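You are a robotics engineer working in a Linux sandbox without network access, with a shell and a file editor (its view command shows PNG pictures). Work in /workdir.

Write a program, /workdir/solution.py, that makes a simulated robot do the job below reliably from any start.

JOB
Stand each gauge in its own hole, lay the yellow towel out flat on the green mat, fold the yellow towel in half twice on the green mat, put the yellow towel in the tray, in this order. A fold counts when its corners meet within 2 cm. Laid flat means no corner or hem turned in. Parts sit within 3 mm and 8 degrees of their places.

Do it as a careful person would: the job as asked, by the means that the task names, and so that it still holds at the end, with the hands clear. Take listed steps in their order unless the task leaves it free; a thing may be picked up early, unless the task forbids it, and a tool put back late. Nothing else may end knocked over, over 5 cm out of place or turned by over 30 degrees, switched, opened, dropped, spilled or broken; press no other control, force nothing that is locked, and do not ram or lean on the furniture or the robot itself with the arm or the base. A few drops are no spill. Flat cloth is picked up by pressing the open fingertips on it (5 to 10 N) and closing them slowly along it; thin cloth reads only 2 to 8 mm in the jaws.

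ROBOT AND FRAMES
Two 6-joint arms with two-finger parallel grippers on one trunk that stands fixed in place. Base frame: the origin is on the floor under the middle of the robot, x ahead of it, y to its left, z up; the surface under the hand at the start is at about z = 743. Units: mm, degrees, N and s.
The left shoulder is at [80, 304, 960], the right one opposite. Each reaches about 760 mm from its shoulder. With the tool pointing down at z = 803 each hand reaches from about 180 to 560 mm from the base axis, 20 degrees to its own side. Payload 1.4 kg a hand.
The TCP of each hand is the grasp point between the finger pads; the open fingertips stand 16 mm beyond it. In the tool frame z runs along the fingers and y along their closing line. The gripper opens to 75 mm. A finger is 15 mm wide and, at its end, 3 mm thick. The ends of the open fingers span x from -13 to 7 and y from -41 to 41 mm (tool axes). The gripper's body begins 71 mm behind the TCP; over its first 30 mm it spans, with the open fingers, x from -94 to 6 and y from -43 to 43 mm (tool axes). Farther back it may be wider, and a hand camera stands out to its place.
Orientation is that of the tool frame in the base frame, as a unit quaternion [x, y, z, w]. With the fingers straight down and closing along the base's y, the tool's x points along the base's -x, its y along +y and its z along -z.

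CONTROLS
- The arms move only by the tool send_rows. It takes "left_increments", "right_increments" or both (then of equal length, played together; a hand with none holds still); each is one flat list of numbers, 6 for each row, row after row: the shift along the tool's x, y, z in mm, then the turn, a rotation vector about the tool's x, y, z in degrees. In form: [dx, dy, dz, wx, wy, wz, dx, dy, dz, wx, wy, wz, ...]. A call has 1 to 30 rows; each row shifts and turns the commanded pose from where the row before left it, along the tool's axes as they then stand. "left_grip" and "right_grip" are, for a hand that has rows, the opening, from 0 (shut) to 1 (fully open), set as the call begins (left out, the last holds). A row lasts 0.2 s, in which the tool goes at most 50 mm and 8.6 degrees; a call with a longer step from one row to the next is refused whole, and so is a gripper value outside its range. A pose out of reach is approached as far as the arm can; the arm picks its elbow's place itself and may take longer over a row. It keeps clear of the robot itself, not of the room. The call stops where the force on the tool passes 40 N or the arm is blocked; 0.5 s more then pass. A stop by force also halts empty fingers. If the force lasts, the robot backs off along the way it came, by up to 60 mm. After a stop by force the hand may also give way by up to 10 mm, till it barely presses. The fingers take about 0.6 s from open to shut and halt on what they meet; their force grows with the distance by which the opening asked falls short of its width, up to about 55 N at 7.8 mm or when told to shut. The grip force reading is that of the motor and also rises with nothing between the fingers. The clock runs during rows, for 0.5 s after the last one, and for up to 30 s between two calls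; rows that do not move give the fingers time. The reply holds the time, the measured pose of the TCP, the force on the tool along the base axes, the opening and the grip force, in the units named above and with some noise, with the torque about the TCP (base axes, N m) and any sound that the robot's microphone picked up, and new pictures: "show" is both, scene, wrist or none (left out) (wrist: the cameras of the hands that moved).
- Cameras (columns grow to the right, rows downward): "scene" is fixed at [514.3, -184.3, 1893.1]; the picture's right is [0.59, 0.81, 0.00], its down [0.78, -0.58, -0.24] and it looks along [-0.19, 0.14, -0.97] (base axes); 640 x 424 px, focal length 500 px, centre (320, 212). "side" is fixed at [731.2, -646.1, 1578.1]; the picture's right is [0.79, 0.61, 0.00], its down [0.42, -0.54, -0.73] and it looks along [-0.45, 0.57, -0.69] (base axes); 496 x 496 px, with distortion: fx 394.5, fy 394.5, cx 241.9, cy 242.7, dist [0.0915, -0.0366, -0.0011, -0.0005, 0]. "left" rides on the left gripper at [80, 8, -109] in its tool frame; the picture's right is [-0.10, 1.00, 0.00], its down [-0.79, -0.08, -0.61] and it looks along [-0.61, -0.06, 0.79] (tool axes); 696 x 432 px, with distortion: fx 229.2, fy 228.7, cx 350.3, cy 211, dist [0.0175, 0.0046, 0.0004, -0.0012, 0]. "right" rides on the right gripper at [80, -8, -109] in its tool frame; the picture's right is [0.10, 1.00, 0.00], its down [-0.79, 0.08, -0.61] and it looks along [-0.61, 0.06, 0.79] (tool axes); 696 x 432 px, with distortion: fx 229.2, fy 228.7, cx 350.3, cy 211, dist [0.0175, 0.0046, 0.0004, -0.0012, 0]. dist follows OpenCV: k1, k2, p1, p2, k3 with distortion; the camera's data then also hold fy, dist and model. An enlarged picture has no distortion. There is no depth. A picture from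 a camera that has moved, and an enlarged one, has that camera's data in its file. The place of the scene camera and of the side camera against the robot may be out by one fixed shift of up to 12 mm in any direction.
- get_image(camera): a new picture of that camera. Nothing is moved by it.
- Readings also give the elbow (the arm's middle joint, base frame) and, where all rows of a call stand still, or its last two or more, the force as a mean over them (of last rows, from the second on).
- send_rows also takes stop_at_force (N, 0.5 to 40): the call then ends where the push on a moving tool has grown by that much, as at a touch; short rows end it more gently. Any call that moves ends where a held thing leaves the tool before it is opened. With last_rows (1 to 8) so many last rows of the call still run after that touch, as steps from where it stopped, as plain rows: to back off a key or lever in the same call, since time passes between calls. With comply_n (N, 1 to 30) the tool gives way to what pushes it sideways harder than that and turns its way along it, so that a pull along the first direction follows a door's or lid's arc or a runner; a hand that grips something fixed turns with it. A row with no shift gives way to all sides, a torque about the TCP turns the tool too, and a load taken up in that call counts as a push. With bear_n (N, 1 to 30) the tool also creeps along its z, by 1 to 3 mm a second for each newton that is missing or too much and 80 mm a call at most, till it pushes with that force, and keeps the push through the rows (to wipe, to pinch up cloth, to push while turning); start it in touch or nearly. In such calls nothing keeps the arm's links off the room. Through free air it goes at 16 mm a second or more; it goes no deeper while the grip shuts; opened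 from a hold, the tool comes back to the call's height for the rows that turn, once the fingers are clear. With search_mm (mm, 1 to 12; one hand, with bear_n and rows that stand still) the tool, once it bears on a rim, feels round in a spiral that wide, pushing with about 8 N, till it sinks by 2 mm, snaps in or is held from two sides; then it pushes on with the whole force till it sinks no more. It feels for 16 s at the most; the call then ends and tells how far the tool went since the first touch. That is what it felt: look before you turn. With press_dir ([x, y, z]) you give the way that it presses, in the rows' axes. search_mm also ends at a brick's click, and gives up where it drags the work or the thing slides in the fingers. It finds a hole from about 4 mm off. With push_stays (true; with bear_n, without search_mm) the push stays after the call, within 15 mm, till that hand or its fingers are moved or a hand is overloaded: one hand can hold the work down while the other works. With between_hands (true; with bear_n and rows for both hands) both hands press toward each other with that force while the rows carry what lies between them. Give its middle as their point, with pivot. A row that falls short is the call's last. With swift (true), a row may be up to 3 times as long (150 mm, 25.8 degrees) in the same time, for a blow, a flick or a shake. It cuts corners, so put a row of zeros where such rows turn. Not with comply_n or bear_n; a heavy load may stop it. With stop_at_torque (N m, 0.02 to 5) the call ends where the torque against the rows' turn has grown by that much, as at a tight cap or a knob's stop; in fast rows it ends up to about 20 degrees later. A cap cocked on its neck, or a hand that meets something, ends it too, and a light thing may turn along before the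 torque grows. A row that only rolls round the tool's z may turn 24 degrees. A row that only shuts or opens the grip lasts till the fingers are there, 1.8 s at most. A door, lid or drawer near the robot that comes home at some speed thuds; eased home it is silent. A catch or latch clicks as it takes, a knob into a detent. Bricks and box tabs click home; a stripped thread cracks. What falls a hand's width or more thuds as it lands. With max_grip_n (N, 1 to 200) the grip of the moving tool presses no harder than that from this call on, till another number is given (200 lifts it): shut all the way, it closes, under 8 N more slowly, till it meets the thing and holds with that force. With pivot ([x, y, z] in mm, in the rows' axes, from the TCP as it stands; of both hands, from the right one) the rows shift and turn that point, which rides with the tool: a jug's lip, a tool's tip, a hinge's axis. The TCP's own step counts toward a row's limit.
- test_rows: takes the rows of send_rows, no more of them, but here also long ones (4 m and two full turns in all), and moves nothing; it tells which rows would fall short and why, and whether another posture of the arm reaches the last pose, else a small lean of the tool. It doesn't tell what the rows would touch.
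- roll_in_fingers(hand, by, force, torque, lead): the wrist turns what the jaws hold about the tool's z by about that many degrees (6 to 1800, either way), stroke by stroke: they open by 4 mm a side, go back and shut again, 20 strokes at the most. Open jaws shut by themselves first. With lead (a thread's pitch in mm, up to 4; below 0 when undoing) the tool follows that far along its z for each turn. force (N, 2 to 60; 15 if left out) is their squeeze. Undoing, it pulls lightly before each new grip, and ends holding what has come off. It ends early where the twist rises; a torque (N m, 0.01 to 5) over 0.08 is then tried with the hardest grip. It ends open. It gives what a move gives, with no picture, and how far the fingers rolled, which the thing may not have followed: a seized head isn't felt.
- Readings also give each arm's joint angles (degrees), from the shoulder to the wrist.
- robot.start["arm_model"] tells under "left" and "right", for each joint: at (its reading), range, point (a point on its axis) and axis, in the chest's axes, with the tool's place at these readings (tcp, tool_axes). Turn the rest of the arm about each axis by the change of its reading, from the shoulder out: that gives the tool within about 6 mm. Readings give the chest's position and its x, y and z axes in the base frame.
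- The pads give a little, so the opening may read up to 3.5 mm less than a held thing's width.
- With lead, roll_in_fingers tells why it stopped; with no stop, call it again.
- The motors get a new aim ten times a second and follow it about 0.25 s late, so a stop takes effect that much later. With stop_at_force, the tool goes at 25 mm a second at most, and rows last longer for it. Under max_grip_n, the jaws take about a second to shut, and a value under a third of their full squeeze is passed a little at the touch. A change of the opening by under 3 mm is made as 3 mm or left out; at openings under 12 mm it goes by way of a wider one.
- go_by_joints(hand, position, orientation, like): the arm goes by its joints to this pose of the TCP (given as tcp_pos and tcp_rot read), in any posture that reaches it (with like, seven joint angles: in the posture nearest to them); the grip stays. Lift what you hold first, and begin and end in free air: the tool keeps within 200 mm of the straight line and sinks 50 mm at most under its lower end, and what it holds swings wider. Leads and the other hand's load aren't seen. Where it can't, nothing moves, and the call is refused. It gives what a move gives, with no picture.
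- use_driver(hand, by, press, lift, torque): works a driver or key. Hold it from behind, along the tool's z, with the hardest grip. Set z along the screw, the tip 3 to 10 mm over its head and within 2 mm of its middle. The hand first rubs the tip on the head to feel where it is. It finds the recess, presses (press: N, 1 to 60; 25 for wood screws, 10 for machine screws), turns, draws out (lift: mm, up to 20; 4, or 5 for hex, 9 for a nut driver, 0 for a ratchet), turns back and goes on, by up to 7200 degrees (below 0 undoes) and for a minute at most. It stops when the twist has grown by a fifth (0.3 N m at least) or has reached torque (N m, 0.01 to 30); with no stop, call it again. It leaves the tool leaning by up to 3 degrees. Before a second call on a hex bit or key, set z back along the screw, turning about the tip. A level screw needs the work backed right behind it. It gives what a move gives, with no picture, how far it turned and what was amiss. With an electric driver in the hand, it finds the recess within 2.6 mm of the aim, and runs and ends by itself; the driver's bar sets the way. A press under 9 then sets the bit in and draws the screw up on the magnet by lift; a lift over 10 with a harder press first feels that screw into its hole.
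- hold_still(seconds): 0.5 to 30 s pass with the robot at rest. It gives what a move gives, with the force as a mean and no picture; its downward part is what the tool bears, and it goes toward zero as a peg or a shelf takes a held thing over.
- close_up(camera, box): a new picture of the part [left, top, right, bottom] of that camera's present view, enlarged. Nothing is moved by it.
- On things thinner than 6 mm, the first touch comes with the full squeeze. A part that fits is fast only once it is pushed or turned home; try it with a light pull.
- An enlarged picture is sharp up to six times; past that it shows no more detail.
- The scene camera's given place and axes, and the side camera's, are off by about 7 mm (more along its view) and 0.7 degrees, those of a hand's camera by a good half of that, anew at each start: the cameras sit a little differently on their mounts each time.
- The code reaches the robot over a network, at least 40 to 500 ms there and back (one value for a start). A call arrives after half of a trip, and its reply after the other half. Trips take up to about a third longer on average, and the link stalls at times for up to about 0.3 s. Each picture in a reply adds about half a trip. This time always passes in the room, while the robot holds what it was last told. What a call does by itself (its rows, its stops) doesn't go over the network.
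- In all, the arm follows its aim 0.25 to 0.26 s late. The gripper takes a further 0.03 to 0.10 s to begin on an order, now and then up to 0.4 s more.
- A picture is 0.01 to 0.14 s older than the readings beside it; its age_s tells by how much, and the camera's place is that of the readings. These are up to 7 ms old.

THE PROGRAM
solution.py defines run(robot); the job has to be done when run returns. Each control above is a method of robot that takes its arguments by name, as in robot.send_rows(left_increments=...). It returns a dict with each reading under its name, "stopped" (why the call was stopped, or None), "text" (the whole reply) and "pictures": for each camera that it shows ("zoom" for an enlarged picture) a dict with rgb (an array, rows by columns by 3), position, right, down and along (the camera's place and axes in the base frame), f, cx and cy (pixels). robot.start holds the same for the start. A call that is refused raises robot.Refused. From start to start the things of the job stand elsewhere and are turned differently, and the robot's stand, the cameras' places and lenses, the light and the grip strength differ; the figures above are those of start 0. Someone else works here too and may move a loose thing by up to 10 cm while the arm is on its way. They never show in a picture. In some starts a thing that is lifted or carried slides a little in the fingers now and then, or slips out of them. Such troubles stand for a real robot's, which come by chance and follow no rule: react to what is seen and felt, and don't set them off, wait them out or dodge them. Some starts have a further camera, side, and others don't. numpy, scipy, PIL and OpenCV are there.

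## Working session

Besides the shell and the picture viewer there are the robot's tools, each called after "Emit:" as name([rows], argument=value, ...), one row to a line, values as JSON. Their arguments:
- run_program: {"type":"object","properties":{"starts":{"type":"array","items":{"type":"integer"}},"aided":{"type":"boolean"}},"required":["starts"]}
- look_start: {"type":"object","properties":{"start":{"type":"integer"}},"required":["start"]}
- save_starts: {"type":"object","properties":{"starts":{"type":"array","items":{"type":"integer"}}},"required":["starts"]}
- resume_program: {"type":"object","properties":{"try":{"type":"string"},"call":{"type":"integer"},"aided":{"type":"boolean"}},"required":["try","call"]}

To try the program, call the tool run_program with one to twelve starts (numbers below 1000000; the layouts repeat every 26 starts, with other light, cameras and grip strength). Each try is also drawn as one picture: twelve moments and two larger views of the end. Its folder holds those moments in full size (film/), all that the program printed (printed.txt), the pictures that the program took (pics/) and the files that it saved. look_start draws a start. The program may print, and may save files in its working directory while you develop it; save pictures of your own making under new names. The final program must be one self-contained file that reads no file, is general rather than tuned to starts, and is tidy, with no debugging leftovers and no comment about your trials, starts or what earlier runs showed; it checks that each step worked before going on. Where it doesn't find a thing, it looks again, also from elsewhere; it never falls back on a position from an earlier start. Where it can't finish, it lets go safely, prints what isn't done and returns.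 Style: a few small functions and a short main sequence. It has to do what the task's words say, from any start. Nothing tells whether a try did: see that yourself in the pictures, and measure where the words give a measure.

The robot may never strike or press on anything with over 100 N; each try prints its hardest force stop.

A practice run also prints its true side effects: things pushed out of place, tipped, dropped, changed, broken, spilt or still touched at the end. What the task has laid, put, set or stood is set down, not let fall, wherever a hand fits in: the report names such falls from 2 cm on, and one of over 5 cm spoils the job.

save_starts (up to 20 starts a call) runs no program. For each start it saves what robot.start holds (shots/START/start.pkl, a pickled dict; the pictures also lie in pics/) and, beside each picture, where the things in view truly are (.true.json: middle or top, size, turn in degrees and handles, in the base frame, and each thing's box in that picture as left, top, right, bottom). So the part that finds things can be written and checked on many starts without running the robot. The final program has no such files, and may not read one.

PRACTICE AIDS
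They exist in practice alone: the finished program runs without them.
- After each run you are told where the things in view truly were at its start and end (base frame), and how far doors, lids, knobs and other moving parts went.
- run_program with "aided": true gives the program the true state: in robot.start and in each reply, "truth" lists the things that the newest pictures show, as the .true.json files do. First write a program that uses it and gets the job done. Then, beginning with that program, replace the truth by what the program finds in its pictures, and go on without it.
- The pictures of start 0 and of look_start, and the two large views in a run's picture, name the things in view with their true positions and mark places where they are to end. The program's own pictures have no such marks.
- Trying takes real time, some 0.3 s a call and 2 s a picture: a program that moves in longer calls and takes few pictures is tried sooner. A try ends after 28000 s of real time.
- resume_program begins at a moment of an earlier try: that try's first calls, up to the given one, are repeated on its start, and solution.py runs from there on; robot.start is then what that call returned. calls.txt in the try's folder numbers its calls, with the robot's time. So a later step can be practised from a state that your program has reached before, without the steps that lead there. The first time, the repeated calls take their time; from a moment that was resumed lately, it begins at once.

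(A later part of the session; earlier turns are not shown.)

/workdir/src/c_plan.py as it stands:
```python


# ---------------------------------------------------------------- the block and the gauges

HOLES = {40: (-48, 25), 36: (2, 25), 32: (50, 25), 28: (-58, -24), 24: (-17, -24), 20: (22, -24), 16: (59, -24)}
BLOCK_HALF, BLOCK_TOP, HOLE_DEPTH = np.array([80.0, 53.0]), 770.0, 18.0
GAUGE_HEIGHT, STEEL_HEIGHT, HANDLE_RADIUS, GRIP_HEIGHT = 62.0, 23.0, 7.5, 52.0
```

```bash
cd /workdir && ls && wc -l src/* && cat bt.sh build.sh
```

```text
__pycache__
around.pkl
bl.pkl
bt.sh
build.sh
cal.pkl
cam.py
kin.py
last.py
lays.py
lib.py
mont.py
mv.py
mv2.py
off.py
pics
poses.pkl
res.sh
runs
shots
show.py
show2.py
solution.py
src
src_ctx3
start0
state
t1.py
t10.py
t11.py
t12.py
t13.py
t14.py
t15.py
t16.py
t17.py
t18.py
t19.py
t2.py
t20.py
t21.py
t22.py
t23.py
t24.py
t25.py
t26.py
t27.py
t28.py
t29.py
t3.py
t30.py
t31.py
t32.py
t33.py
t34.py
t35.py
t36.py
t4.py
t40.py
t41.py
t42.py
t43.py
t44.py
t5.py
t50.py
t51.py
t52.py
t53.py
t6.py
t60.py
t61.py
t62.py
t63.py
t7.py
t8.py
t9.py
tab.py
v
vs.py
   448 src/a_core.py
   132 src/b_calib.py
     7 src/c_plan.py
   173 src/d_see.py
    73 src/dev.py
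   452 src/e_gauges.py
   288 src/f_towel.py
   176 src/g_see.py
   454 src/h_hold.py
   432 src/h_hold_ctx8.txt
    87 src/w0.py
    16 src/w1.py
    29 src/w2.py
    80 src/w3.py
    72 src/w4.py
    40 src/w5.py
    25 src/x1.py
    56 src/x2.py
    18 src/x3.py
    55 src/x4.py
    31 src/x5.py
     7 src/x6.py
    25 src/y0.py
    59 src/y1.py
   104 src/y2.py
    21 src/y3.py
    31 src/y4.py
    32 src/z1.py
    37 src/z10.py
    14 src/z2.py
     6 src/z3.py
    15 src/z4.py
     8 src/z5.py
    11 src/z6.py
     8 src/z7.py
     6 src/z8.py
    44 src/z9.py
  3572 total
#!/bin/bash
./build.sh a_core.py b_calib.py c_plan.py d_see.py e_gauges.py g_see.py h_hold.py dev.py y0.py y4.py $1
#!/bin/bash
cd /workdir/src; cat "$@" > ../solution.py; python3 -m py_compile ../solution.py
```

```bash
cd /workdir && cat src/h_hold.py
```

```text
# ---------------------------------------------------------------- handling cloth

TIP = np.array([3.0, 0.0, 16.0])
OPENING, BEYOND_HEM, SQUEEZE = 44.0, 6.0, 20.0  # of a pinch: the jaws' opening, the outer finger's place, the force


def tip(arm):
    return apply(arm.pose, TIP)


def tip_pose(p, yaw, tilt, roll=0.0):
    return tool(p, yaw, tilt) @ frame(R=rot(x=roll)) @ frame(-TIP)


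def holding(arm, p, yaw, least=0):
    """The pose with the fingertips at p and the least tilt that the arm takes with ease."""
    return max((tip_pose(p, yaw, tilt) for tilt in range(least, 95, 5)), key=lambda T: min(arm.margin(T), 7))


def limbs(arm, T):
    """Balls that cover the hand and the forearm at this pose."""
    q, wrist = arm.joints(T), apply(T, WRIST_IN_TOOL)
    elbow = arm.base + np.r_[(SHOULDER_OUT + UPPER_ARM * toward(q[1])[1]) * toward(q[0]), UPPER_ARM * toward(q[1])[0]]
    joint = apply(frame(wrist, rot(z=q[0]) @ rot(y=q[1] + q[2] + q[3] - 180)), WRIST_DROP * UP)
    forearm = [np.r_[joint + t * (elbow - joint), 78] for t in np.linspace(0, 1, 6)]
    return np.vstack([np.c_[apply(T, HAND[:, :3]), HAND[:, 3]], forearm])


def apart(poses):
    """The least gap between the two arms."""
    a, b = [limbs(arm, T) for arm, T in poses.items()]
    return (dist(a[:, None, :3], b[:, :3]) - a[:, None, 3] - b[:, 3]).min()


def obstacles(rig):
    """The robot's beam, the block with its gauges, and the tray's walls."""
    walls = [(rig.tray @ flat(*(side * axis * TRAY_HALF), 0), (1 - axis) * TRAY_HALF, 4, TRAY_RIM)
             for axis in np.eye(2) for side in (1, -1)]
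    return walls + [BEAM[:2] + (12, 892), (rig.block, BLOCK_HALF, 0, BLOCK_TOP + GAUGE_HEIGHT - HOLE_DEPTH)]


def carried(T, way, ahead, up, lean=0.0):
    """The pose with the fingertips moved on that way and up, and the hand leaning ahead of them."""
    p = apply(T, TIP)
    return frame(p + level(ahead * way, up), rot(*level(lean * normal(way), 0))) @ frame(-p) @ T


def reach_pose(rig, arm, p, yaw, roll=0.0, then=(), least=0):
    """The pose, with its worth, in which the fingertips best get to p on the mat and are then carried on."""
    def option(tilt):
        T = tip_pose(level(p, MAT_Z), yaw, tilt, roll)
        poses = [T, shifted(T, 40 * UP)] + [carried(T, *step) for step in then]
        worth = min(arm.margin(*poses) - 2, 6)
        return (worth if worth < -6 else min(worth, *(3 * clearance(U, things) - 18 for U in poses))) - tilt / 10, T

    things = obstacles(rig)
    return max(map(option, range(least, 60, 5)), key=first)


def hover(rig, towel, poses, opening):
    """Brings the open fingertips close over the cloth, and makes sure that it is still there."""
    rig.swing({arm: above(arm, T, T[2, 3] + 85) for arm, T in poses.items()}, rest=1,
              grips=dict.fromkeys(poses, opening))
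    rig.move({arm: [shifted(T, 20 * UP)] for arm, T in poses.items()}, 100, rest=1)
    if towel is not None and towel.has_moved(rig):
        raise Failed("the towel is no longer where it was seen")


def press(rig, poses, force):
    """Sets the fingertips on the mat, or on the cloth that lies there."""
    rig.move({arm: [shifted(T, 8 * UP)] for arm, T in poses.items()}, 40, rest=1)
    for load, depth in ((0.5, 0), (force / 2, 1), (force, 2)):
        for arm in poses:
            arm.load = -load
        rig.move({arm: [shifted(T, -depth * UP)] for arm, T in poses.items()}, 15, pressing=True, rest=0)


def has_cloth(arm):
    return 0.5 < arm.width < 30


def pinch(rig, towel, poses, opening=OPENING):
    """Presses the open fingertips on the cloth and gathers it into the jaws."""
    hover(rig, towel, poses, opening)
    press(rig, poses, 7.0)
    touched = {arm: tip(arm)[:2] for arm in poses}  #D
    rig.grip(dict.fromkeys(poses, 0), 8, max_grip_n=SQUEEZE)
    for arm in poses:
        arm.load = 0.0
        OUT(' pinch', arm.name, arm.width, touched[arm] - apply(poses[arm], TIP)[:2], tip(arm) - apply(poses[arm], TIP), 'tilt', int(np.degrees(np.arccos(-poses[arm][2, 2]))))  #D
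    if not all(map(has_cloth, poses)):
        raise Failed("the fingers missed the towel")


def lift(rig, arms, by, speed=120):
    for arm in arms:
        arm.load = 0.0
    rig.move({arm: [above(arm, arm.pose, arm.at[2] + by)] for arm in arms}, speed, rest=0)


def release(rig, arms):
    rig.grip(dict.fromkeys(arms, 40), 2)
    lift(rig, arms, 70)


def put_down(rig):
    """After any trouble: lowers onto the mat whatever cloth is still held, and takes the hands off it."""
    for arm in rig.arms:
        arm.load = 0.0
    holders = [arm for arm in rig.arms if has_cloth(arm) and tip(arm)[2] > MAT_Z + 50]
    low = [arm for arm in rig.arms if arm not in holders and tip(arm)[2] < MAT_Z + 70]
    if low:
        release(rig, low)
    if len(holders) == 1:
        rig.swing({arm: parked(arm) for arm in rig.arms if arm not in holders})
        trail_by_one(rig, holders[0])
    elif holders:
        lay_by_two(rig, 1)


def slide(rig, towel, a, b):
    """Presses a fingertip on the cloth at a and slides it to b."""
    options = [(worth - dist(a, arm.base[:2]) / 50, arm, T) for arm in rig.arms for turn in (0, 45, -45, 90, -90)
               for worth, T in [reach_pose(rig, arm, a, arm.bearing(a) + turn, then=[(b - a, 1, 0)])]]
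    _, arm, T = max(options, key=first)
    rig.swing({other: parked(other) for other in rig.arms if other is not arm}, rest=0)
    hover(rig, towel, {arm: T}, 0)
    press(rig, {arm: T}, 4.0)
    goal, lag = shifted(T, level(tip(arm)[:2] + b - 2 * a, -2)), level(min(dist(a, b), 12) * unit(b - a), 0)
    for _ in range(3):
        rig.move({arm: [shifted(goal, lag)]}, 60, pressing=True)
        left = (apply(goal, TIP) - tip(arm))[:2]
        if left @ unit(b - a) < 3:
            break
        lag = lag + level(left, 0)
    OUT(' slide', arm.name, b - a, left)  #D
    lift(rig, [arm], 50)


# ---------------------------------------------------------------- laying the towel out

def room_across(rig, half, gap=25):
    """The y nearest to the robot's middle at which cloth of this half width lies on the mat, clear of the block."""
    left = min(rig.mat[1] + MAT_HALF, apply(rig.block, rectangle(BLOCK_HALF, 0))[:, 1].min())
    least = rig.mat[1] - MAT_HALF + half
    return max(min(max(0, least + 22), left - half - gap), least)


def pinch_poses(rig, arm, hem, inward):
    """Poses for a pinch at the hem, the outer finger a little lower and beyond it; each with its worth."""
    p, options = hem + (OPENING / 2 - BEYOND_HEM) * inward, []
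    for way, turn, least in product((1, -1), (0, 15, -15, 30, -30), (0, 30)):
        worth, T = reach_pose(rig, arm, p, heading(inward) + 90 * way + turn, 3.0 * way, least=least)
        options.append((worth - abs(turn) / 12, T, way))
    return [option for option in options if option[0] > -6]


def pair_worth(towel, a, b):
    """How well the towel is likely to hang open from two corners: best from the ends of a long hem that lie clean."""
    def near(length, to):
        return np.exp(-((length - to) / 40) ** 2)

    span, (length, bend) = dist(a.at, b.at), min(towel.edge(a, b), towel.edge(b, a))
    plain, clean, spread = np.clip((45 - bend) / 20, 0, 1), np.clip([a.worth, b.worth], -3, 2), towel.open > 0.92
    long = max(0.75 * near(span, LONG - 20), plain * near(length, LONG - 15)) * (7.5 if spread or clean.min() > -1 else 5.5)
    short = plain * near(length, SHORT - 10) * (-3 if spread else 6.5)
    return clean.sum() + long + short + span / 300 - 5 * (span > LONG + 25)


def both_at(rig, x, y, z, span, turn):
    least = 25 * (turn > 0 and span < 290)
    return {arm: holding(arm, (x, y + arm.side * span / 2, z), -turn * arm.side, least) for arm in rig.arms}


def both_along(rig, points):
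    poses = [both_at(rig, *point) for point in points]
    return {arm: [pose[arm] for pose in poses] for arm in rig.arms}


def lifted(rig, span, way):
    """Where the hands hold the towel up for stretching: x, y, z, their distance, and how far they are turned in."""
    return 400, room_across(rig, LONG / 2) / 2, 1000, max(span - 10, 200), 40 if way > 0 else 10


def passes(start, end):
    """Whether the arms keep clear of each other when they swing from these poses to those."""
    joints = {arm: (arm.joints(start[arm]), arm.joints(end[arm])) for arm in start}
    return all(apart({arm: arm.true_pose(a + t * (b - a), arm.errors) for arm, (a, b) in joints.items()}) > 20
               for t in np.linspace(0, 1, 8))


def plan_pair(rig, towel, corners, poses):
    """The best two corners to take: the hands' poses, and the way to trail the towel (1 is away from the robot)."""
    options = []
    for a, b in permutations(corners, 2):
        worth, way = pair_worth(towel, a, b), -1 if cross(b.at - a.at, towel.middle - a.at) > 0 else 1
        up = both_at(rig, *lifted(rig, dist(a.at, b.at) - 50, way))
        for (ease, A, left_way), (also, B, right_way) in product(poses[rig.left, a], poses[rig.right, b]):
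            ease, also = ease - 2 * (left_way < 0), also - 2 * (right_way > 0)
            options.append((worth + min(ease, also) / 4 + (ease + also) / 16, {rig.left: A, rig.right: B}, way, up))
    for worth, both, way, up in sorted(options, key=first, reverse=True)[:1500]:
        if worth > -2 and apart(both) > 20 and passes(both, up):
            OUT('PAIR', worth, [TRUE_CORNER(T) for T in both.values()], way, 'corners', [(TRUE_CORNER(frame(level(c.at, 0))), round(float(c.worth), 1)) for c in corners])  #D
            return both, way
    return None, 1


def stretch(rig, way):
    """Lifts the towel and draws the hands apart till it holds them back. Gives their distance then."""
    x, y, z, span, turn = lifted(rig, dist(tip(rig.left), tip(rig.right)), way)
    rig.swing(both_at(rig, x, y, z, span, turn), degrees=6, pressing=True)
    for span in np.arange(min(span + 20, 460), 480, 25):
        rig.move(both_along(rig, [(x, y, z, span, turn)]), 80, pressing=True, rest=1)
        reached = dist(tip(rig.left), tip(rig.right))
        if span - reached > 14:
            break
    return max(reached - 4, 195)


def lay_points(rig, span, way):
    """The course of two hands that lay the hanging towel down, trailing it over the mat."""
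    hang = np.interp(span, (230, 310, 370, 410), (LONG, SHORT, SHORT, 230)) - 27
    near = max(rig.mat[0] - MAT_HALF + 15, 285) if hang < 300 else max(rig.mat[0] - MAT_HALF - 10, 255)
    start, end = (near - 25, near + hang) if way > 0 else (near + hang + 55, near + 27)
    y = room_across(rig, span / 2 + 25, 25 if hang < 300 else 95)
    OUT(' LAY', span, hang, way, y)  #D
    return [(start, y, MAT_Z + hang + 35, span, 45 * (way > 0))] + [
        (start + t * (end - start), y, MAT_Z + max((1 - 1.08 * t) * hang + 15, 14), span, 45 * way * max(way, t))
        for t in np.linspace(0.1, 1, 10)]


def lay_by_two(rig, way):
    """Stretches the towel between the hands and lays it down."""
    points = lay_points(rig, stretch(rig, way), way)
    rig.swing(both_at(rig, *points[0]), degrees=6, pressing=True)
    rig.move(both_along(rig, points[1:]), 130, pressing=True)
    OUT(' laid', [tip(a) for a in rig.arms], [a.width for a in rig.arms])  #D
    release(rig, rig.arms)


def trail_by_one(rig, arm):
    """Lets the towel hang from one hand and lays it down across the mat."""
    x, y = max(rig.mat[0] - MAT_HALF + 130, 380), room_across(rig, 215)
    route = [(x, y - arm.side * (170 - 370 * t), 1180 - min(t * 450, 420)) for t in np.linspace(0, 1, 10)]
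    route = [holding(arm, p, arm.bearing(p)) for p in route]
    rig.swing({arm: route[0]}, degrees=6)
    rig.move({arm: route[1:]}, 150)
    release(rig, [arm])


def plan_one(rig, towel, poses):
    """The best pose for one hand to take a corner, or else any part of the outline."""
    options = [(min(corner.worth, 2) + ease / 4, arm, T) for (arm, corner), some in poses.items() for ease, T, _ in some]
    options = options or [(ease, arm, T) for arm in rig.arms for p in towel.rim[::100]
                          for ease, T, _ in pinch_poses(rig, arm, p, unit(towel.middle - p))]
    if not options:
        raise Failed("the towel is out of reach")
    OUT('ONE', [TRUE_CORNER(max(options, key=first)[2])])  #D
    return dict([max(options, key=first)[1:]])


class Spreader:
    """Works the towel toward lying flat, and keeps from making the same try over and over."""

    def __init__(self, folded=False):
        self.folded, self.lays, self.smoothed, self.doubted, self.chance = folded, 0, 0, [], np.random.default_rng()

    def is_flat(self, rig, towel):
        sheet, slack = Sheet(towel, (SHORT, LONG)), 6 * (self.smoothed > 0) + self.lays / 4
        return towel.open > 0.96 and in_place(rig, sheet) and max(sheet.short.max(), 2 - sheet.off.min()) < 10 + slack

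    def work(self, rig, towel):
        sheet = Sheet(towel, (SHORT, LONG))
        if towel.open > 0.92 and in_place(rig, sheet) and -25 < sheet.off.min() and sheet.blunt.max() < 32 and self.smoothed < 2:
            self.smoothed += 1
            smooth(rig, towel)
        else:
            self.lays, self.smoothed = self.lays + 1, 0
            self.lay_anew(rig, towel)

    def lay_anew(self, rig, towel):
        """Lays the towel down anew: by two corners if such show, else by one."""
        for corner in towel.corners:
            corner.worth = min(corner.worth, 2.5) - sum(doubt for doubt, p in self.doubted if dist(corner.at, p) < 40)
            corner.worth += self.chance.normal(0, np.clip((self.lays - 4) / 4, 0, 1.5))
        corners = sorted(towel.corners, key=lambda corner: -corner.worth)[:7]
        poses = {(arm, corner): pinch_poses(rig, arm, corner.at, corner.inward) for arm in rig.arms for corner in corners}
        both, way = (None, 1) if self.folded else plan_pair(rig, towel, corners, poses)
        both = both or plan_one(rig, towel, poses)
        self.doubted += [(1.5, apply(T, TIP)[:2]) for T in both.values()]
        pinch(rig, towel, both)
        lift(rig, both, 45, 80)
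        self.folded, self.doubted = False, []
        if len(both) == 1:
            return trail_by_one(rig, *both)
        lay_by_two(rig, way)
        self.doubted = [(1.0, tip(arm)[:2]) for arm in rig.arms]


def on_mat(rig, points):
    return np.abs(apply(inv(flat(*rig.mat)), level(points, 0))[:, :2]).max() < MAT_HALF + 3


def in_place(rig, sheet):
    """Whether the towel lies on the mat with its long hems across, within reach for folding."""
    return on_mat(rig, sheet.corners) and abs(sheet.yaw) < 20 and 370 < sheet.middle[0] < 510


def smooth(rig, towel):
    """Unrolls the corners that are tucked under, and draws out those that fall short."""
    sheet = Sheet(towel, (SHORT, LONG))
    for k in np.flatnonzero(sheet.blunt > 9):
        start = sheet.tips[k] - 45 * sheet.outward[k]
        slide(rig, towel, start, start - (15 + 2 * sheet.blunt[k]) * sheet.outward[k])
        towel = None
    if towel is None:
        towel = see_towel(rig)
        sheet = Sheet(towel, (SHORT, LONG))
        SHEET(sheet)  #D
    for k in np.flatnonzero((sheet.short > 9) & (sheet.short < 90)):
        slide(rig, towel, sheet.tips[k] - 22 * sheet.outward[k], sheet.corners[k] - 20 * sheet.outward[k])
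        towel = None


# ---------------------------------------------------------------- folding, and the tray

LEAN = 25.0  # degrees by which a hand that trails cloth leans ahead of its fingertips


def drape(hang, end, drag):
    """The course of the fingertips, as (ahead, up, lean), that lowers hanging cloth and trails it flat behind them."""
    start = end - hang - drag
    course = (start, hang + 50), (start, hang + 25), (start + 18, hang - 3), (start + drag + 18, hang - 20), (end, 11)
    return [(ahead, up, LEAN) for ahead, up in course]


def stroke_off(rig, arms, way, by):
    """Opens the jaws and strokes the edge that they held down."""
    rig.grip(dict.fromkeys(arms, 24), 2)
    rig.move({arm: [carried(arm.pose, way, by, 0, -LEAN / 2), carried(arm.pose, way, by + 5, 60, -LEAN / 2)]
              for arm in arms}, 60, rest=0)


def fold(rig, towel, spots, way, opening, end):
    """Lifts the towel by its centre line, so that the halves hang together, and lays them down with the fold ahead."""
    half = max(towel.width(p, way) for p in spots.values()) / 2
    course = [(0, 15, 0), (0, half + 10, LEAN)] + drape(half - opening / 2, end, 45)
    poses = {}
    for arm, p in spots.items():
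        worth, poses[arm] = max((reach_pose(rig, arm, p, heading(way) + turn, then=[(way, *step) for step in course[1:]])
                                 for turn in (90, -90)), key=first)
        OUT('FOLD', arm.name, worth, heading(-poses[arm][:, 0]))  #D
    pinch(rig, towel, poses, opening)
    TRUTH(rig, 'pinched'); OUT(' tips', [tip(a) for a in poses]); KEEP('mid', rig.look('scene', level(towel.rim, CLOTH_Z), 10))  #D
    for a in poses: KEEP('mid', rig.look(a.name))  #D
    taut = {arm: 2 * unit(level(p - towel.middle, 0)) * (len(spots) > 1) for arm, p in spots.items()}
    routes = {arm: [carried(shifted(T, taut[arm]), way, *step) for step in course] for arm, T in poses.items()}
    rig.move({arm: route[:3] for arm, route in routes.items()}, 80, rest=4)
    TRUTH(rig, 'hanging'); OUT(' tips', [tip(a) for a in poses], [a.width for a in poses])  #D
    rig.move({arm: route[3:] for arm, route in routes.items()}, 70)
    TRUTH(rig, 'laid')  #D
    stroke_off(rig, poses, way, opening / 2 + 20)


def centre_between(towel, p, way):
    return p + (towel.reach(p, way) - towel.reach(p, -way)) / 2 * way


def fold_first(rig, towel):
    """Folds long hem on long hem, with a hand at each short one."""
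    sheet = Sheet(towel, (SHORT, LONG))
    ends = {arm: arm.side * sheet.axes[1] for arm in rig.arms}
    spots = {arm: sheet.middle + (towel.reach(sheet.middle, out) - 18) * out for arm, out in ends.items()}
    fold(rig, towel, spots, -sheet.axes[0], OPENING, sheet.middle[0] - 345)


def fold_second(rig, towel):
    """Folds end on end, so that the fold comes to lie toward the tray."""
    sheet = Sheet(towel, (SHORT / 2, LONG))
    fold(rig, towel, {rig.right: sheet.middle}, -sheet.axes[1], 60, sheet.middle[1] + 140)


def is_folded(towel, size):
    """Whether the outline is that of the folded towel, with no layer standing out farther than its corners may."""
    sheet, half = Sheet(towel, size), np.divide(size, 2)
    over = [[towel.width(sheet.middle + side * (half[1 - k] - 22) * sheet.axes[1 - k], sheet.axes[k]) - size[k]
             for side in (-1, 1)] for k in (0, 1)]
    SHEET(sheet); OUT('FOLDED', size, np.array(over).ravel(), MEET())  #D
    return np.abs(over).max() < 30


def put_in_tray(rig, towel):
    """Takes the folded towel by its last fold, lets it hang and lays it lengthwise into the tray."""
    arm, sheet, hang = rig.right, Sheet(towel, (SHORT / 2, LONG / 2)), LONG / 2 - 27
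    inward = sheet.axes[1]
    p = sheet.middle - (towel.reach(sheet.middle, -inward) - 12) * inward
    _, T = reach_pose(rig, arm, p, heading(inward) - 90, -3.0)
    see_tray(rig)
    pinch(rig, towel, {arm: T})
    course = (0, 15, 0), (-30, 80, LEAN / 2), (-0.7 * hang, hang, LEAN), (-hang, hang + 60, LEAN)
    rig.move({arm: [carried(T, -inward, *step) for step in course]}, 100)
    TRUTH(rig, 'hanging'); OUT(' tips', tip(arm), arm.width)  #D
    for _ in range(3):
        tray = rig.tray
        way, yaw = -tray[:2, 0], heading(tray[:, 0]) - 90
        routes = [[carried(tip_pose(level(tray[:2, 3], TRAY_FLOOR + 2), yaw, tilt), way, *step)
                   for step in drape(hang, hang - 93, 18)] for tilt in range(0, 30, 5)]
        route = max(routes, key=lambda route: min(arm.margin(*route), 4))
        rig.swing({arm: route[0]}, degrees=4, rest=3)
        OUT('TRAY', arm.margin(*route), arm.width)  #D
        if dist(see_tray(rig)[:2, 3], tray[:2, 3]) < 10:
            break
    TRUTH(rig, 'over'); side_look(rig, tray[:2, 3], 200)  #D
    rig.move({arm: route[1:]}, 70)
    TRUTH(rig, 'laid')  #D
    stroke_off(rig, [arm], way, 20)


def is_in_tray(rig, towel):
    inside = apply(inv(see_tray(rig)), level(towel.rim, 0))[:, :2]
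    OUT('END', inside.min(0), inside.max(0))  #D
    return (np.abs(inside) < TRAY_HALF + 5).all() and is_folded(towel, (LONG / 2, SHORT / 2))


def lay_fold_and_stow(rig, done):
    """Does the towel's steps in their order, and goes back to laying it flat when one of them has not held."""
    spreader, steps = Spreader(), (fold_first, fold_second, put_in_tray)
    checks = (lambda towel: spreader.is_flat(rig, towel), lambda towel: is_folded(towel, (SHORT / 2, LONG)),
              lambda towel: is_folded(towel, (SHORT / 2, LONG / 2)), lambda towel: is_in_tray(rig, towel))
    stage = 0
    for _ in range(TOWEL_ROUNDS):
        try:
            towel = see_towel(rig)
            if towel.open > 0.9: SHEET(Sheet(towel, (SHORT, LONG)))  #D
            if not checks[stage](towel):
                stage, spreader = 0, Spreader(folded=True) if stage else spreader
                done[1:] = []
                spreader.work(rig, towel)
                continue
            done[1 + stage:] = [JOB[1 + stage]]
            OUT('DONE', done[-1])  #D
            if stage == len(steps):
                return
            steps[stage](rig, towel)
            stage += 1
        except Failed as trouble:
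            OUT('TROUBLE', str(trouble)[:80])  #D
            put_down(rig)
    raise Failed("the towel would not take its shape")


JOB = ("stand the gauges", "FLAT", "fold 1", "fold 2", "tray")
```

```bash
cd /workdir && cat src/a_core.py
```

```text
from itertools import permutations, product

import cv2
import numpy as np
from scipy import ndimage
from scipy.optimize import least_squares, linear_sum_assignment
from scipy.spatial.transform import Rotation

TABLE_Z, MAT_Z, MAT_HALF = 740.0, 743.0, 260.0
UP = np.array([0.0, 0.0, 1.0])


class Failed(Exception):
    """A step could not be done."""


# ---------------------------------------------------------------- geometry

def rot(x=0.0, y=0.0, z=0.0):
    return cv2.Rodrigues(np.radians([x, y, z]).astype(float))[0]


def rotvec(R):
    """Rotation vector in degrees, exact for tiny turns too."""
    v = np.array([R[2, 1] - R[1, 2], R[0, 2] - R[2, 0], R[1, 0] - R[0, 1]]) / 2
    if np.trace(R) > 2.99:
        return np.degrees(v * (1 + v @ v / 6))
    return np.degrees(cv2.Rodrigues(R)[0].ravel())


def frame(p=(0, 0, 0), R=None):
    T = np.eye(4)
    T[:3, 3] = p
    T[:3, :3] = np.eye(3) if R is None else R
    return T


def twist(x):
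    return frame(x[:3], rot(*x[3:6]))


def flat(x, y, yaw, z=0.0):
    return frame((x, y, z), rot(z=yaw))


def inv(T):
    return frame(-T[:3, :3].T @ T[:3, 3], T[:3, :3].T)


def apply(T, points):
    return np.asarray(points, float) @ T[:3, :3].T + T[:3, 3]


def shifted(T, by):
    return frame(T[:3, 3] + by, T[:3, :3])


def blend(A, B, t):
    turn = rot(*(t * rotvec(A[:3, :3].T @ B[:3, :3])))
    return frame(A[:3, 3] + t * (B[:3, 3] - A[:3, 3]), A[:3, :3] @ turn)


def unit(v):
    return v / (np.linalg.norm(v, axis=-1, keepdims=True) + 1e-12)


def dist(a, b):
    return np.linalg.norm(np.subtract(a, b), axis=-1)


def heading(v):
    return np.degrees(np.arctan2(v[1], v[0]))


def toward(angle):
    return np.array([np.cos(np.radians(angle)), np.sin(np.radians(angle))])


def wrap(angle):
    return (angle + 180) % 360 - 180


def tool(p, yaw=0.0, tilt=0.0):
    """Tool pose with level jaws, the fingers leaning by tilt from straight down toward yaw."""
    return frame(p, rot(z=yaw) @ rot(y=-tilt) @ np.diag([-1.0, 1.0, -1.0]))


# ---------------------------------------------------------------- cameras

class View:
    """A picture with the pose of its camera."""

    def __init__(self, pic):
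        self.rgb = pic["rgb"]
        u, _, vt = np.linalg.svd(np.array([pic["right"], pic["down"], pic["along"]]).T)
        self.pose = self.read = frame(pic["position"], u @ vt)
        self.f = pic["f"]
        self.K = np.array([[self.f, 0, pic["cx"]], [0, pic.get("fy", self.f), pic["cy"]], [0, 0, 1.0]])
        self.dist = np.array(pic.get("dist", np.zeros(5)), float)

    @property
    def eye(self):
        return self.pose[:3, 3]

    def pixels(self, points, pose=None):
        p = apply(inv(self.pose if pose is None else pose), points)
        x, y = p[..., 0] / np.maximum(p[..., 2], 1), p[..., 1] / np.maximum(p[..., 2], 1)
        k1, k2, p1, p2, k3 = self.dist
        r = np.minimum(x * x + y * y, 6.0)
        g = 1 + r * (k1 + r * (k2 + r * k3))
        u, v = x * g + 2 * p1 * x * y + p2 * (r + 2 * x * x), y * g + p1 * (r + 2 * y * y) + 2 * p2 * x * y
        return np.stack([self.f * u + self.K[0, 2] - 0.5, self.K[1, 1] * v + self.K[1, 2] - 0.5], -1)

    def rays(self, pixels):
        """Unit rays in the camera's own axes."""
        n = cv2.undistortPoints(np.asarray(pixels, float).reshape(-1, 1, 2) + 0.5, self.K, self.dist).reshape(-1, 2)
        return unit(np.c_[n, np.ones(len(n))])

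    def on_level(self, pixels, z):
        d = self.rays(pixels) @ self.pose[:3, :3].T
        return self.eye + d * ((z - self.eye[2]) / np.minimum(d[:, 2], -1e-3))[:, None]

    def shows(self, pixels, margin=0):
        size = np.array(self.rgb.shape[1::-1])
        return ((pixels >= margin) & (pixels <= size - 1 - margin)).all(-1)

    def from_above(self, image, centre, half, z, step):
        """The image laid onto a level plane: columns along x, rows along y."""
        g = np.arange(-half, half, step)
        x, y = np.meshgrid(g + centre[0], g + centre[1])
        m = self.pixels(np.dstack([x, y, np.full_like(x, z)])).astype(np.float32)
        return cv2.remap(image, m[..., 0], m[..., 1], cv2.INTER_LINEAR)


def sample(image, pixels):
    return ndimage.map_coordinates(image, [pixels[..., 1], pixels[..., 0]], order=1, mode="nearest")


class Colours:
    """Masks of the things' colours in a picture."""

    def __init__(self, rgb, blur=0.8):
        r, g, b = cv2.GaussianBlur(rgb.astype(np.float32), (0, 0), blur).transpose(2, 0, 1)
        self.light = (r + g + b) / 3
        total = r + g + b + 15
        self.greenness, self.warmth = (g - (r + b) / 2) / total, (r - b) / total
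        self.redness, self.yellowness = (r - g) / total, (g - b) / total
        self.green = (self.greenness > 0.04) & (self.redness < -0.04)
        self.red = (self.redness > 0.22) & (self.yellowness < 0.08)
        self.yellow = (self.yellowness > 0.15) & (self.redness > 0)
        self.oak = (self.warmth > 0.06) & (self.yellowness > 0.015) & (self.redness > 0) & ~self.red & ~self.yellow


def blobs(mask, least):
    """The connected parts of a mask, the largest first."""
    _, labels, stats, _ = cv2.connectedComponentsWithStats(mask.astype(np.uint8))
    order = 1 + np.argsort(-stats[1:, cv2.CC_STAT_AREA])
    return [labels == i for i in order if stats[i, cv2.CC_STAT_AREA] >= least]


def outline(mask):
    contours, _ = cv2.findContours(mask.astype(np.uint8), cv2.RETR_EXTERNAL, cv2.CHAIN_APPROX_NONE)
    return max(contours, key=cv2.contourArea)[:, 0].astype(float)


def find_edges(field, pixels, normals, reach):
    """Where the field falls most steeply along each normal: the pixels, and by how much it falls."""
    s = np.arange(-reach - 1, reach + 1.01, 0.25)
    values = sample(field, pixels[:, None] + s[:, None] * normals[:, None])
    fall = values[:, :-8] - values[:, 8:]
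    near = np.abs(np.arange(fall.shape[1]) - fall.argmax(1)[:, None]) < 7
    weight = np.clip(fall - 0.6 * fall.max(1, keepdims=True), 0, None) * near
    return pixels + normals * (weight @ s[4:-4] / (weight.sum(1) + 1e-9))[:, None], fall.max(1)


# ---------------------------------------------------------------- arms

SHOULDER_OUT, UPPER_ARM, FOREARM, WRIST_DROP, ELBOW_STRAIGHT = 20.0, 264.0, 252.3, 74.0, 13.76
WRIST_IN_TOOL = np.array([-44.0, 0.0, -166.3])
JOINT_LOW = np.array([-140.0, -80.0, 29.0, -86.0, -86.0, -116.0])
JOINT_HIGH = np.array([140.0, 115.0, 170.0, 86.0, 86.0, 116.0])
PLAY = np.array([0.165, 0, 0, 0, 0, 0])  # degrees by which a joint trails its motor
SOFTNESS = np.array([0.72, 0.72, 0.72, 5.7, 5.7, 5.7])  # degrees for each N m
BEAM = (flat(50, 0, 0), (112, 432), 0, 885)
# Balls (x, y, z, radius) in the tool frame that cover the fingers, the gripper's body, the wrist and the camera.
HAND = np.array([(x, side * y, z, r) for side in (1, -1) for x, y, z, r in (
    (3, 14, 12, 5), (-9, 14, 12, 5), (-5, 16, -5, 11), (-10, 20, -35, 16), (-15, 30, -75, 22), (-65, 25, -90, 30))]
    + [(-44, 0, -130, 40), (-44, 0, -166, 45), (30, 4, -109, 10), (55, 6, -109, 8), (80, 8, -109, 17)], float)


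def clearance(T, things, balls=HAND):
    """The least gap between the hand and the things, each an upright rounded box: (place, half size, radius, top)."""
    centres, gaps = apply(T, balls[:, :3]), []
    for place, half, radius, top in things:
        out = np.linalg.norm(np.maximum(np.abs(apply(inv(place), centres)[:, :2]) - half, 0), axis=1) - radius
        gaps.append(np.hypot(np.maximum(out, 0), np.maximum(centres[:, 2] - top, 0)))
    return (np.array(gaps) - balls[:, 3]).min()


class Arm:
    """Kinematics of one arm. Its errors: six joint offsets, a shift of its base, and the seat of its camera."""

    def __init__(self, name, start):
        self.name = name
        self.side = 1 if name == "left" else -1
        points = np.add(start["arm_model"][name]["point"], start["chest position"])
        self.base = np.r_[points[0, :2], points[1, 2]]
        self.errors, self.command, self.held, self.load, self.sag = np.zeros(15), None, None, 0.0, np.zeros(6)
        self.usual, self.lately, self.run, self.q = np.zeros((2, 6)), np.zeros((2, 6)), np.zeros(6), np.zeros(6)
        self.read(start)
        self.mount = inv(self.forward(self.motors)) @ View(start["pictures"][name]).read

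    def read(self, reply):
        turn = Rotation.from_quat(reply[self.name + "_tcp_rot"]).as_matrix()
        self.follow(frame(reply[self.name + "_tcp_pos"], turn))
        self.width, self.angles = reply[self.name + "_width"], list(reply[self.name + "_joint angles"])

    def follow(self, T):
        """Takes in the tool's pose as the motors tell it."""
        self.motors = self.solve(T)
        self.q = np.clip(self.q, self.motors - PLAY, self.motors + PLAY)

    def forward(self, q):
        a, b, c = np.radians([q[1], q[1] + q[2] - ELBOW_STRAIGHT, q[1] + q[2] + q[3] - 180])
        out = SHOULDER_OUT + UPPER_ARM * np.sin(a) + FOREARM * np.sin(b) - WRIST_DROP * np.sin(c)
        up = UPPER_ARM * np.cos(a) + FOREARM * np.cos(b) - WRIST_DROP * np.cos(c)
        R = rot(z=q[0]) @ rot(y=np.degrees(c)) @ rot(x=q[4]) @ rot(z=q[5]) @ np.diag([-1.0, 1.0, -1.0])
        return frame(self.base + np.r_[out * toward(q[0]), up] - R @ WRIST_IN_TOOL, R)

    def solve(self, T):
        wrist = apply(T, WRIST_IN_TOOL) - self.base
        M = rot(z=-heading(wrist)) @ T[:3, :3] @ np.diag([-1.0, 1.0, -1.0])
        pitch = np.arctan2(M[0, 2], M[2, 2])
        out = np.hypot(*wrist[:2]) - SHOULDER_OUT + WRIST_DROP * np.sin(pitch)
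        up = wrist[2] + WRIST_DROP * np.cos(pitch)
        cosine = (out ** 2 + up ** 2 - UPPER_ARM ** 2 - FOREARM ** 2) / (2 * UPPER_ARM * FOREARM)
        bend = np.arccos(np.clip(cosine, -1, 1))
        lift = np.arctan2(out, up) - np.arctan2(FOREARM * np.sin(bend), UPPER_ARM + FOREARM * np.cos(bend))
        q = np.degrees([0, lift, bend, pitch - lift - bend, -np.arcsin(np.clip(M[1, 2], -1, 1)),
                        np.arctan2(M[1, 0], M[1, 1])])
        return q + [heading(wrist), 0, ELBOW_STRAIGHT - 100 * max(cosine - 1, 0), 180 - ELBOW_STRAIGHT, 0, 0]

    def true_pose(self, q, errors):
        return shifted(self.forward(q + errors[:6]), errors[6:9])

    def true_camera(self, q, errors):
        return self.true_pose(q, errors) @ self.mount @ twist(errors[9:])

    @property
    def pose(self):
        return self.true_pose(self.q, self.errors)

    @property
    def at(self):
        return self.pose[:3, 3]

    def joints(self, T):
        return self.solve(shifted(T, -self.errors[6:9])) - self.errors[:6]

    def margin(self, *poses):
        """Degrees left to the nearest joint limit."""
        q = np.array([self.joints(T) for T in poses])
        return min((q - JOINT_LOW).min(), (JOINT_HIGH - q).min())

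    def upright(self, p, yaw, least=0):
        """The pose at p with the least tilt that the arm takes with ease."""
        poses = [tool(p, yaw, tilt) for tilt in range(least, 95, 5)]
        return max(poses, key=lambda T: min(self.margin(T), 4))

    def bearing(self, p):
        return heading(np.subtract(p[:2], self.base[:2]))

    def lead(self, q, way):
        """Degrees by which each joint's aim has to lie ahead of it to move it that way (1 or -1)."""
        out = dist(apply(self.forward(q), WRIST_IN_TOOL)[:2], self.base[:2]) / 500
        friction = np.array([0.42, 0.1 + 1.8 * out, 0.95, 1.25, 1.15, 0.8])
        return way * (friction + PLAY) - [0, 0.25, 0.2, 0.15, 0, 0] + np.where(way > 0, *(self.usual + self.lately))

    def aims(self, path):
        """Joint aims that make the joints follow the path in spite of their friction and the load."""
        aims, last, lead = [self.command], self.q, np.clip(self.command - self.sag - self.q, -4, 4)
        for q in np.clip(path, JOINT_LOW, JOINT_HIGH):
            way, share = np.where(q > last, 1, -1), np.minimum(np.abs(q - last) / 0.1, 1)
            self.lately = self.lately * np.exp(-np.abs(q - last) / 3)
            self.run = np.where(way * self.run > 0, self.run, self.run * (1 - share)) + q - last
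            lead = lead + share * (self.lead(q, way) - lead)
            levers = np.degrees([self.forward(q + turn)[2, 3] - self.forward(q)[2, 3] for turn in np.eye(6)]) / 1000
            self.sag = SOFTNESS * levers * self.load
            aims.append(q + lead + self.sag)
            last = q
        self.command, self.q = aims[-1], last - self.run
        return aims

    def learn(self, before):
        """After a free move, the joints that moved show how much lead they take."""
        way = np.where(self.run > 0, 1, -1)
        more = np.clip(self.command - self.sag - self.q - self.lead(self.q, way), -0.8, 0.8)
        sure = ((np.abs(self.q - before) > 0.15) | (more * way > 0)) & (np.abs(self.run) > 0.1)
        sure = np.array([way > 0, way < 0]) & sure
        self.lately = self.lately + sure * more
        lasting = 0.15 * sure * self.lately
        self.usual, self.lately = self.usual + lasting, self.lately - lasting


def steps_between(A, B, mm, degrees):
    return max(dist(A[:3, 3], B[:3, 3]) / mm, np.linalg.norm(rotvec(A[:3, :3].T @ B[:3, :3])) / degrees)


def eased(path):
    """The path from its second point on, slowing down at the end."""
    return path[1:-1] + [path[-1] + share * (path[-2] - path[-1]) for share in (0.4, 0.1, 0)]


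def row(A, B):
    step = inv(A) @ B
    return [float(v) for v in np.r_[step[:3, 3], rotvec(step[:3, :3])]]


class Rig:
    """The robot: two arms, their cameras and the fixed cameras."""

    def __init__(self, robot):
        self.robot = robot
        self.left, self.right = self.arms = [Arm(name, robot.start) for name in ("left", "right")]
        self.plain = {name: View(pic) for name, pic in robot.start["pictures"].items()}
        self.fixed = {name: view.read for name, view in self.plain.items() if name in ("scene", "side")}
        self.mat, self.tray, self.block = None, None, None

    def call(self, control, **arguments):
        reply = getattr(self.robot, control)(**arguments)
        for arm in self.arms:
            arm.read(reply)
        return reply

    def camera(self, name):
        arm = self.left if name == "left" else self.right
        return self.fixed[name] if name in self.fixed else arm.true_camera(arm.q, arm.errors)

    def look(self, camera, around=None, margin=8):
        """A picture; with points given, enlarged to the part that shows them."""
        if around is None:
            view = View(self.robot.get_image(camera=camera)["pictures"][camera])
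        else:
            pixels = self.plain[camera].pixels(around, self.camera(camera))
            size = np.array(self.plain[camera].rgb.shape[1::-1])
            middle = np.clip((pixels.min(0) + pixels.max(0)) / 2, 0, size)
            half = np.maximum((pixels.max(0) - pixels.min(0)) / 2 + margin, size / 12)
            box = np.r_[np.maximum(middle - half, 0), np.minimum(middle + half, size)]
            view = View(self.robot.close_up(camera=camera, box=[int(v) for v in box])["pictures"]["zoom"])
        for arm in self.arms:
            if arm.name == camera:
                arm.follow(view.read @ inv(arm.mount))
                view.q = arm.q
        view.pose = self.camera(camera)
        return view

    def take_command(self, arm):
        """Aims the arm at where it stands, so that the pose which the rows start from is known."""
        T, arm.command = arm.forward(arm.q + arm.sag), arm.q + arm.sag
        try:
            self.call("go_by_joints", hand=arm.name, position=T[:3, 3].tolist(), like=arm.angles,
                      orientation=Rotation.from_matrix(T[:3, :3]).as_quat().tolist())
        except self.robot.Refused as e:
            DEBUG('refused', e)

    def play(self, paths, grips=None, rest=2, pressing=False, **options):
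        """Runs joint paths of equal length, one point a row."""
        for arm in paths:
            if arm.command is None:
                self.take_command(arm)
        if rest:
            paths = {arm: eased([arm.q] + path) for arm, path in paths.items()}
        before = {arm: arm.q for arm in paths}
        aims = {arm: arm.aims(path) for arm, path in paths.items()}
        rows = {arm: [] for arm in paths}
        for k in range(len(next(iter(paths.values())))):
            ends = {arm: (arm.forward(q[k]), arm.forward(q[k + 1])) for arm, q in aims.items()}
            n = 1 + int(max(steps_between(A, B, 49, 8.4) for A, B in ends.values()))
            for arm, (A, B) in ends.items():
                rows[arm] += [row(blend(A, B, i / n), blend(A, B, (i + 1) / n)) for i in range(n)]
        for arm in paths:
            rows[arm] += [[0.0] * 6] * rest
        for arm, width in (grips or {}).items():
            options[arm.name + "_grip"] = float(np.clip(width / 75, 0, 1))
        for k in range(0, len(next(iter(rows.values()))), 30):
            part = {arm.name + "_increments": sum(r[k:k + 30], []) for arm, r in rows.items()}
            stopped = self.call("send_rows", **part, **options)["stopped"]
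            if stopped:
                for arm in paths:
                    arm.command = None
                raise Failed(stopped)
        for arm, path in paths.items():
            DEBUG_MOVE(arm, paths[arm], rest, pressing)
        off = {arm: np.abs(arm.q - np.clip(path[-1], JOINT_LOW, JOINT_HIGH)).max() for arm, path in paths.items()}
        if max(off.values()) > 15:
            DEBUG('held back', off.values())
            for arm in paths:
                arm.command = None
            raise Failed("an arm was held back")
        for arm in paths if rest and not pressing else ():
            if off[arm] < 2.5:
                arm.learn(before[arm])
            else:
                OUT('astray', arm.name, paths[arm][-1], arm.q - paths[arm][-1])
                arm.command = None

    def move(self, routes, speed=200.0, wiggle=0.0, **options):
        """Takes each hand straight from pose to pose of its route, all in step, swaying sideways by wiggle mm."""
        paths, last = {arm: [] for arm in routes}, {arm: arm.pose for arm in routes}
        for k in range(len(next(iter(routes.values())))):
            n = 1 + int(max(steps_between(last[arm], r[k], speed / 5, speed / 28) for arm, r in routes.items()))
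            for arm, route in routes.items():
                paths[arm] += [arm.joints(blend(last[arm], route[k], (i + 1) / n)) for i in range(n)]
                last[arm] = route[k]
        for arm, path in paths.items():
            for k, q in enumerate(path[:-1]):
                q[0] += (-1) ** (k // 2) * np.degrees(wiggle / dist(arm.at[:2], arm.base[:2]))
        self.play(paths, **options)

    def swing(self, goals, degrees=7.0, **options):
        """Takes the hands to their goals by turning each joint evenly, without dipping or nearing the robot's beam."""
        turns = {arm: arm.joints(T) - arm.q for arm, T in goals.items()}
        shares = np.linspace(0, 1, 2 + int(np.abs(list(turns.values())).max() / degrees))[1:]
        paths = {arm: [] for arm in goals}
        for arm, goal in goals.items():
            gap = min(30, clearance(arm.pose, [BEAM]), clearance(goal, [BEAM]))
            for t in shares:
                T = arm.true_pose(arm.q + t * turns[arm], arm.errors)
                dip = (1 - t) * arm.at[2] + t * goal[2, 3] - T[2, 3]
                lifts = [shifted(T, (max(dip, 0) + lift) * UP) for lift in range(0, 100, 10)]
                paths[arm].append(arm.joints(next((T for T in lifts if clearance(T, [BEAM]) > gap - 1), lifts[-1])))
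        self.play(paths, **options)

    def settle(self, goals, within=1.5, tries=3):
        """Takes out what is left of the hands' errors after a move."""
        for _ in range(tries):
            off = {arm: [T] for arm, T in goals.items() if steps_between(arm.pose, T, within, within * 0.7) > 1}
            if off:
                self.move(off, 60, rest=1)

    def grip(self, widths, rows=4, **options):
        """Sets the jaws while the hands stand still."""
        still = {arm.name + "_increments": [0.0] * 6 * rows for arm in widths}
        grips = {arm.name + "_grip": float(np.clip(w / 75, 0, 1)) for arm, w in widths.items() if w is not None}
        reply = self.call("send_rows", **still, **grips, **options)
        for arm in widths if reply["stopped"] else ():
            arm.command, arm.load, arm.sag = None, 0.0, np.zeros(6)
        return reply
```

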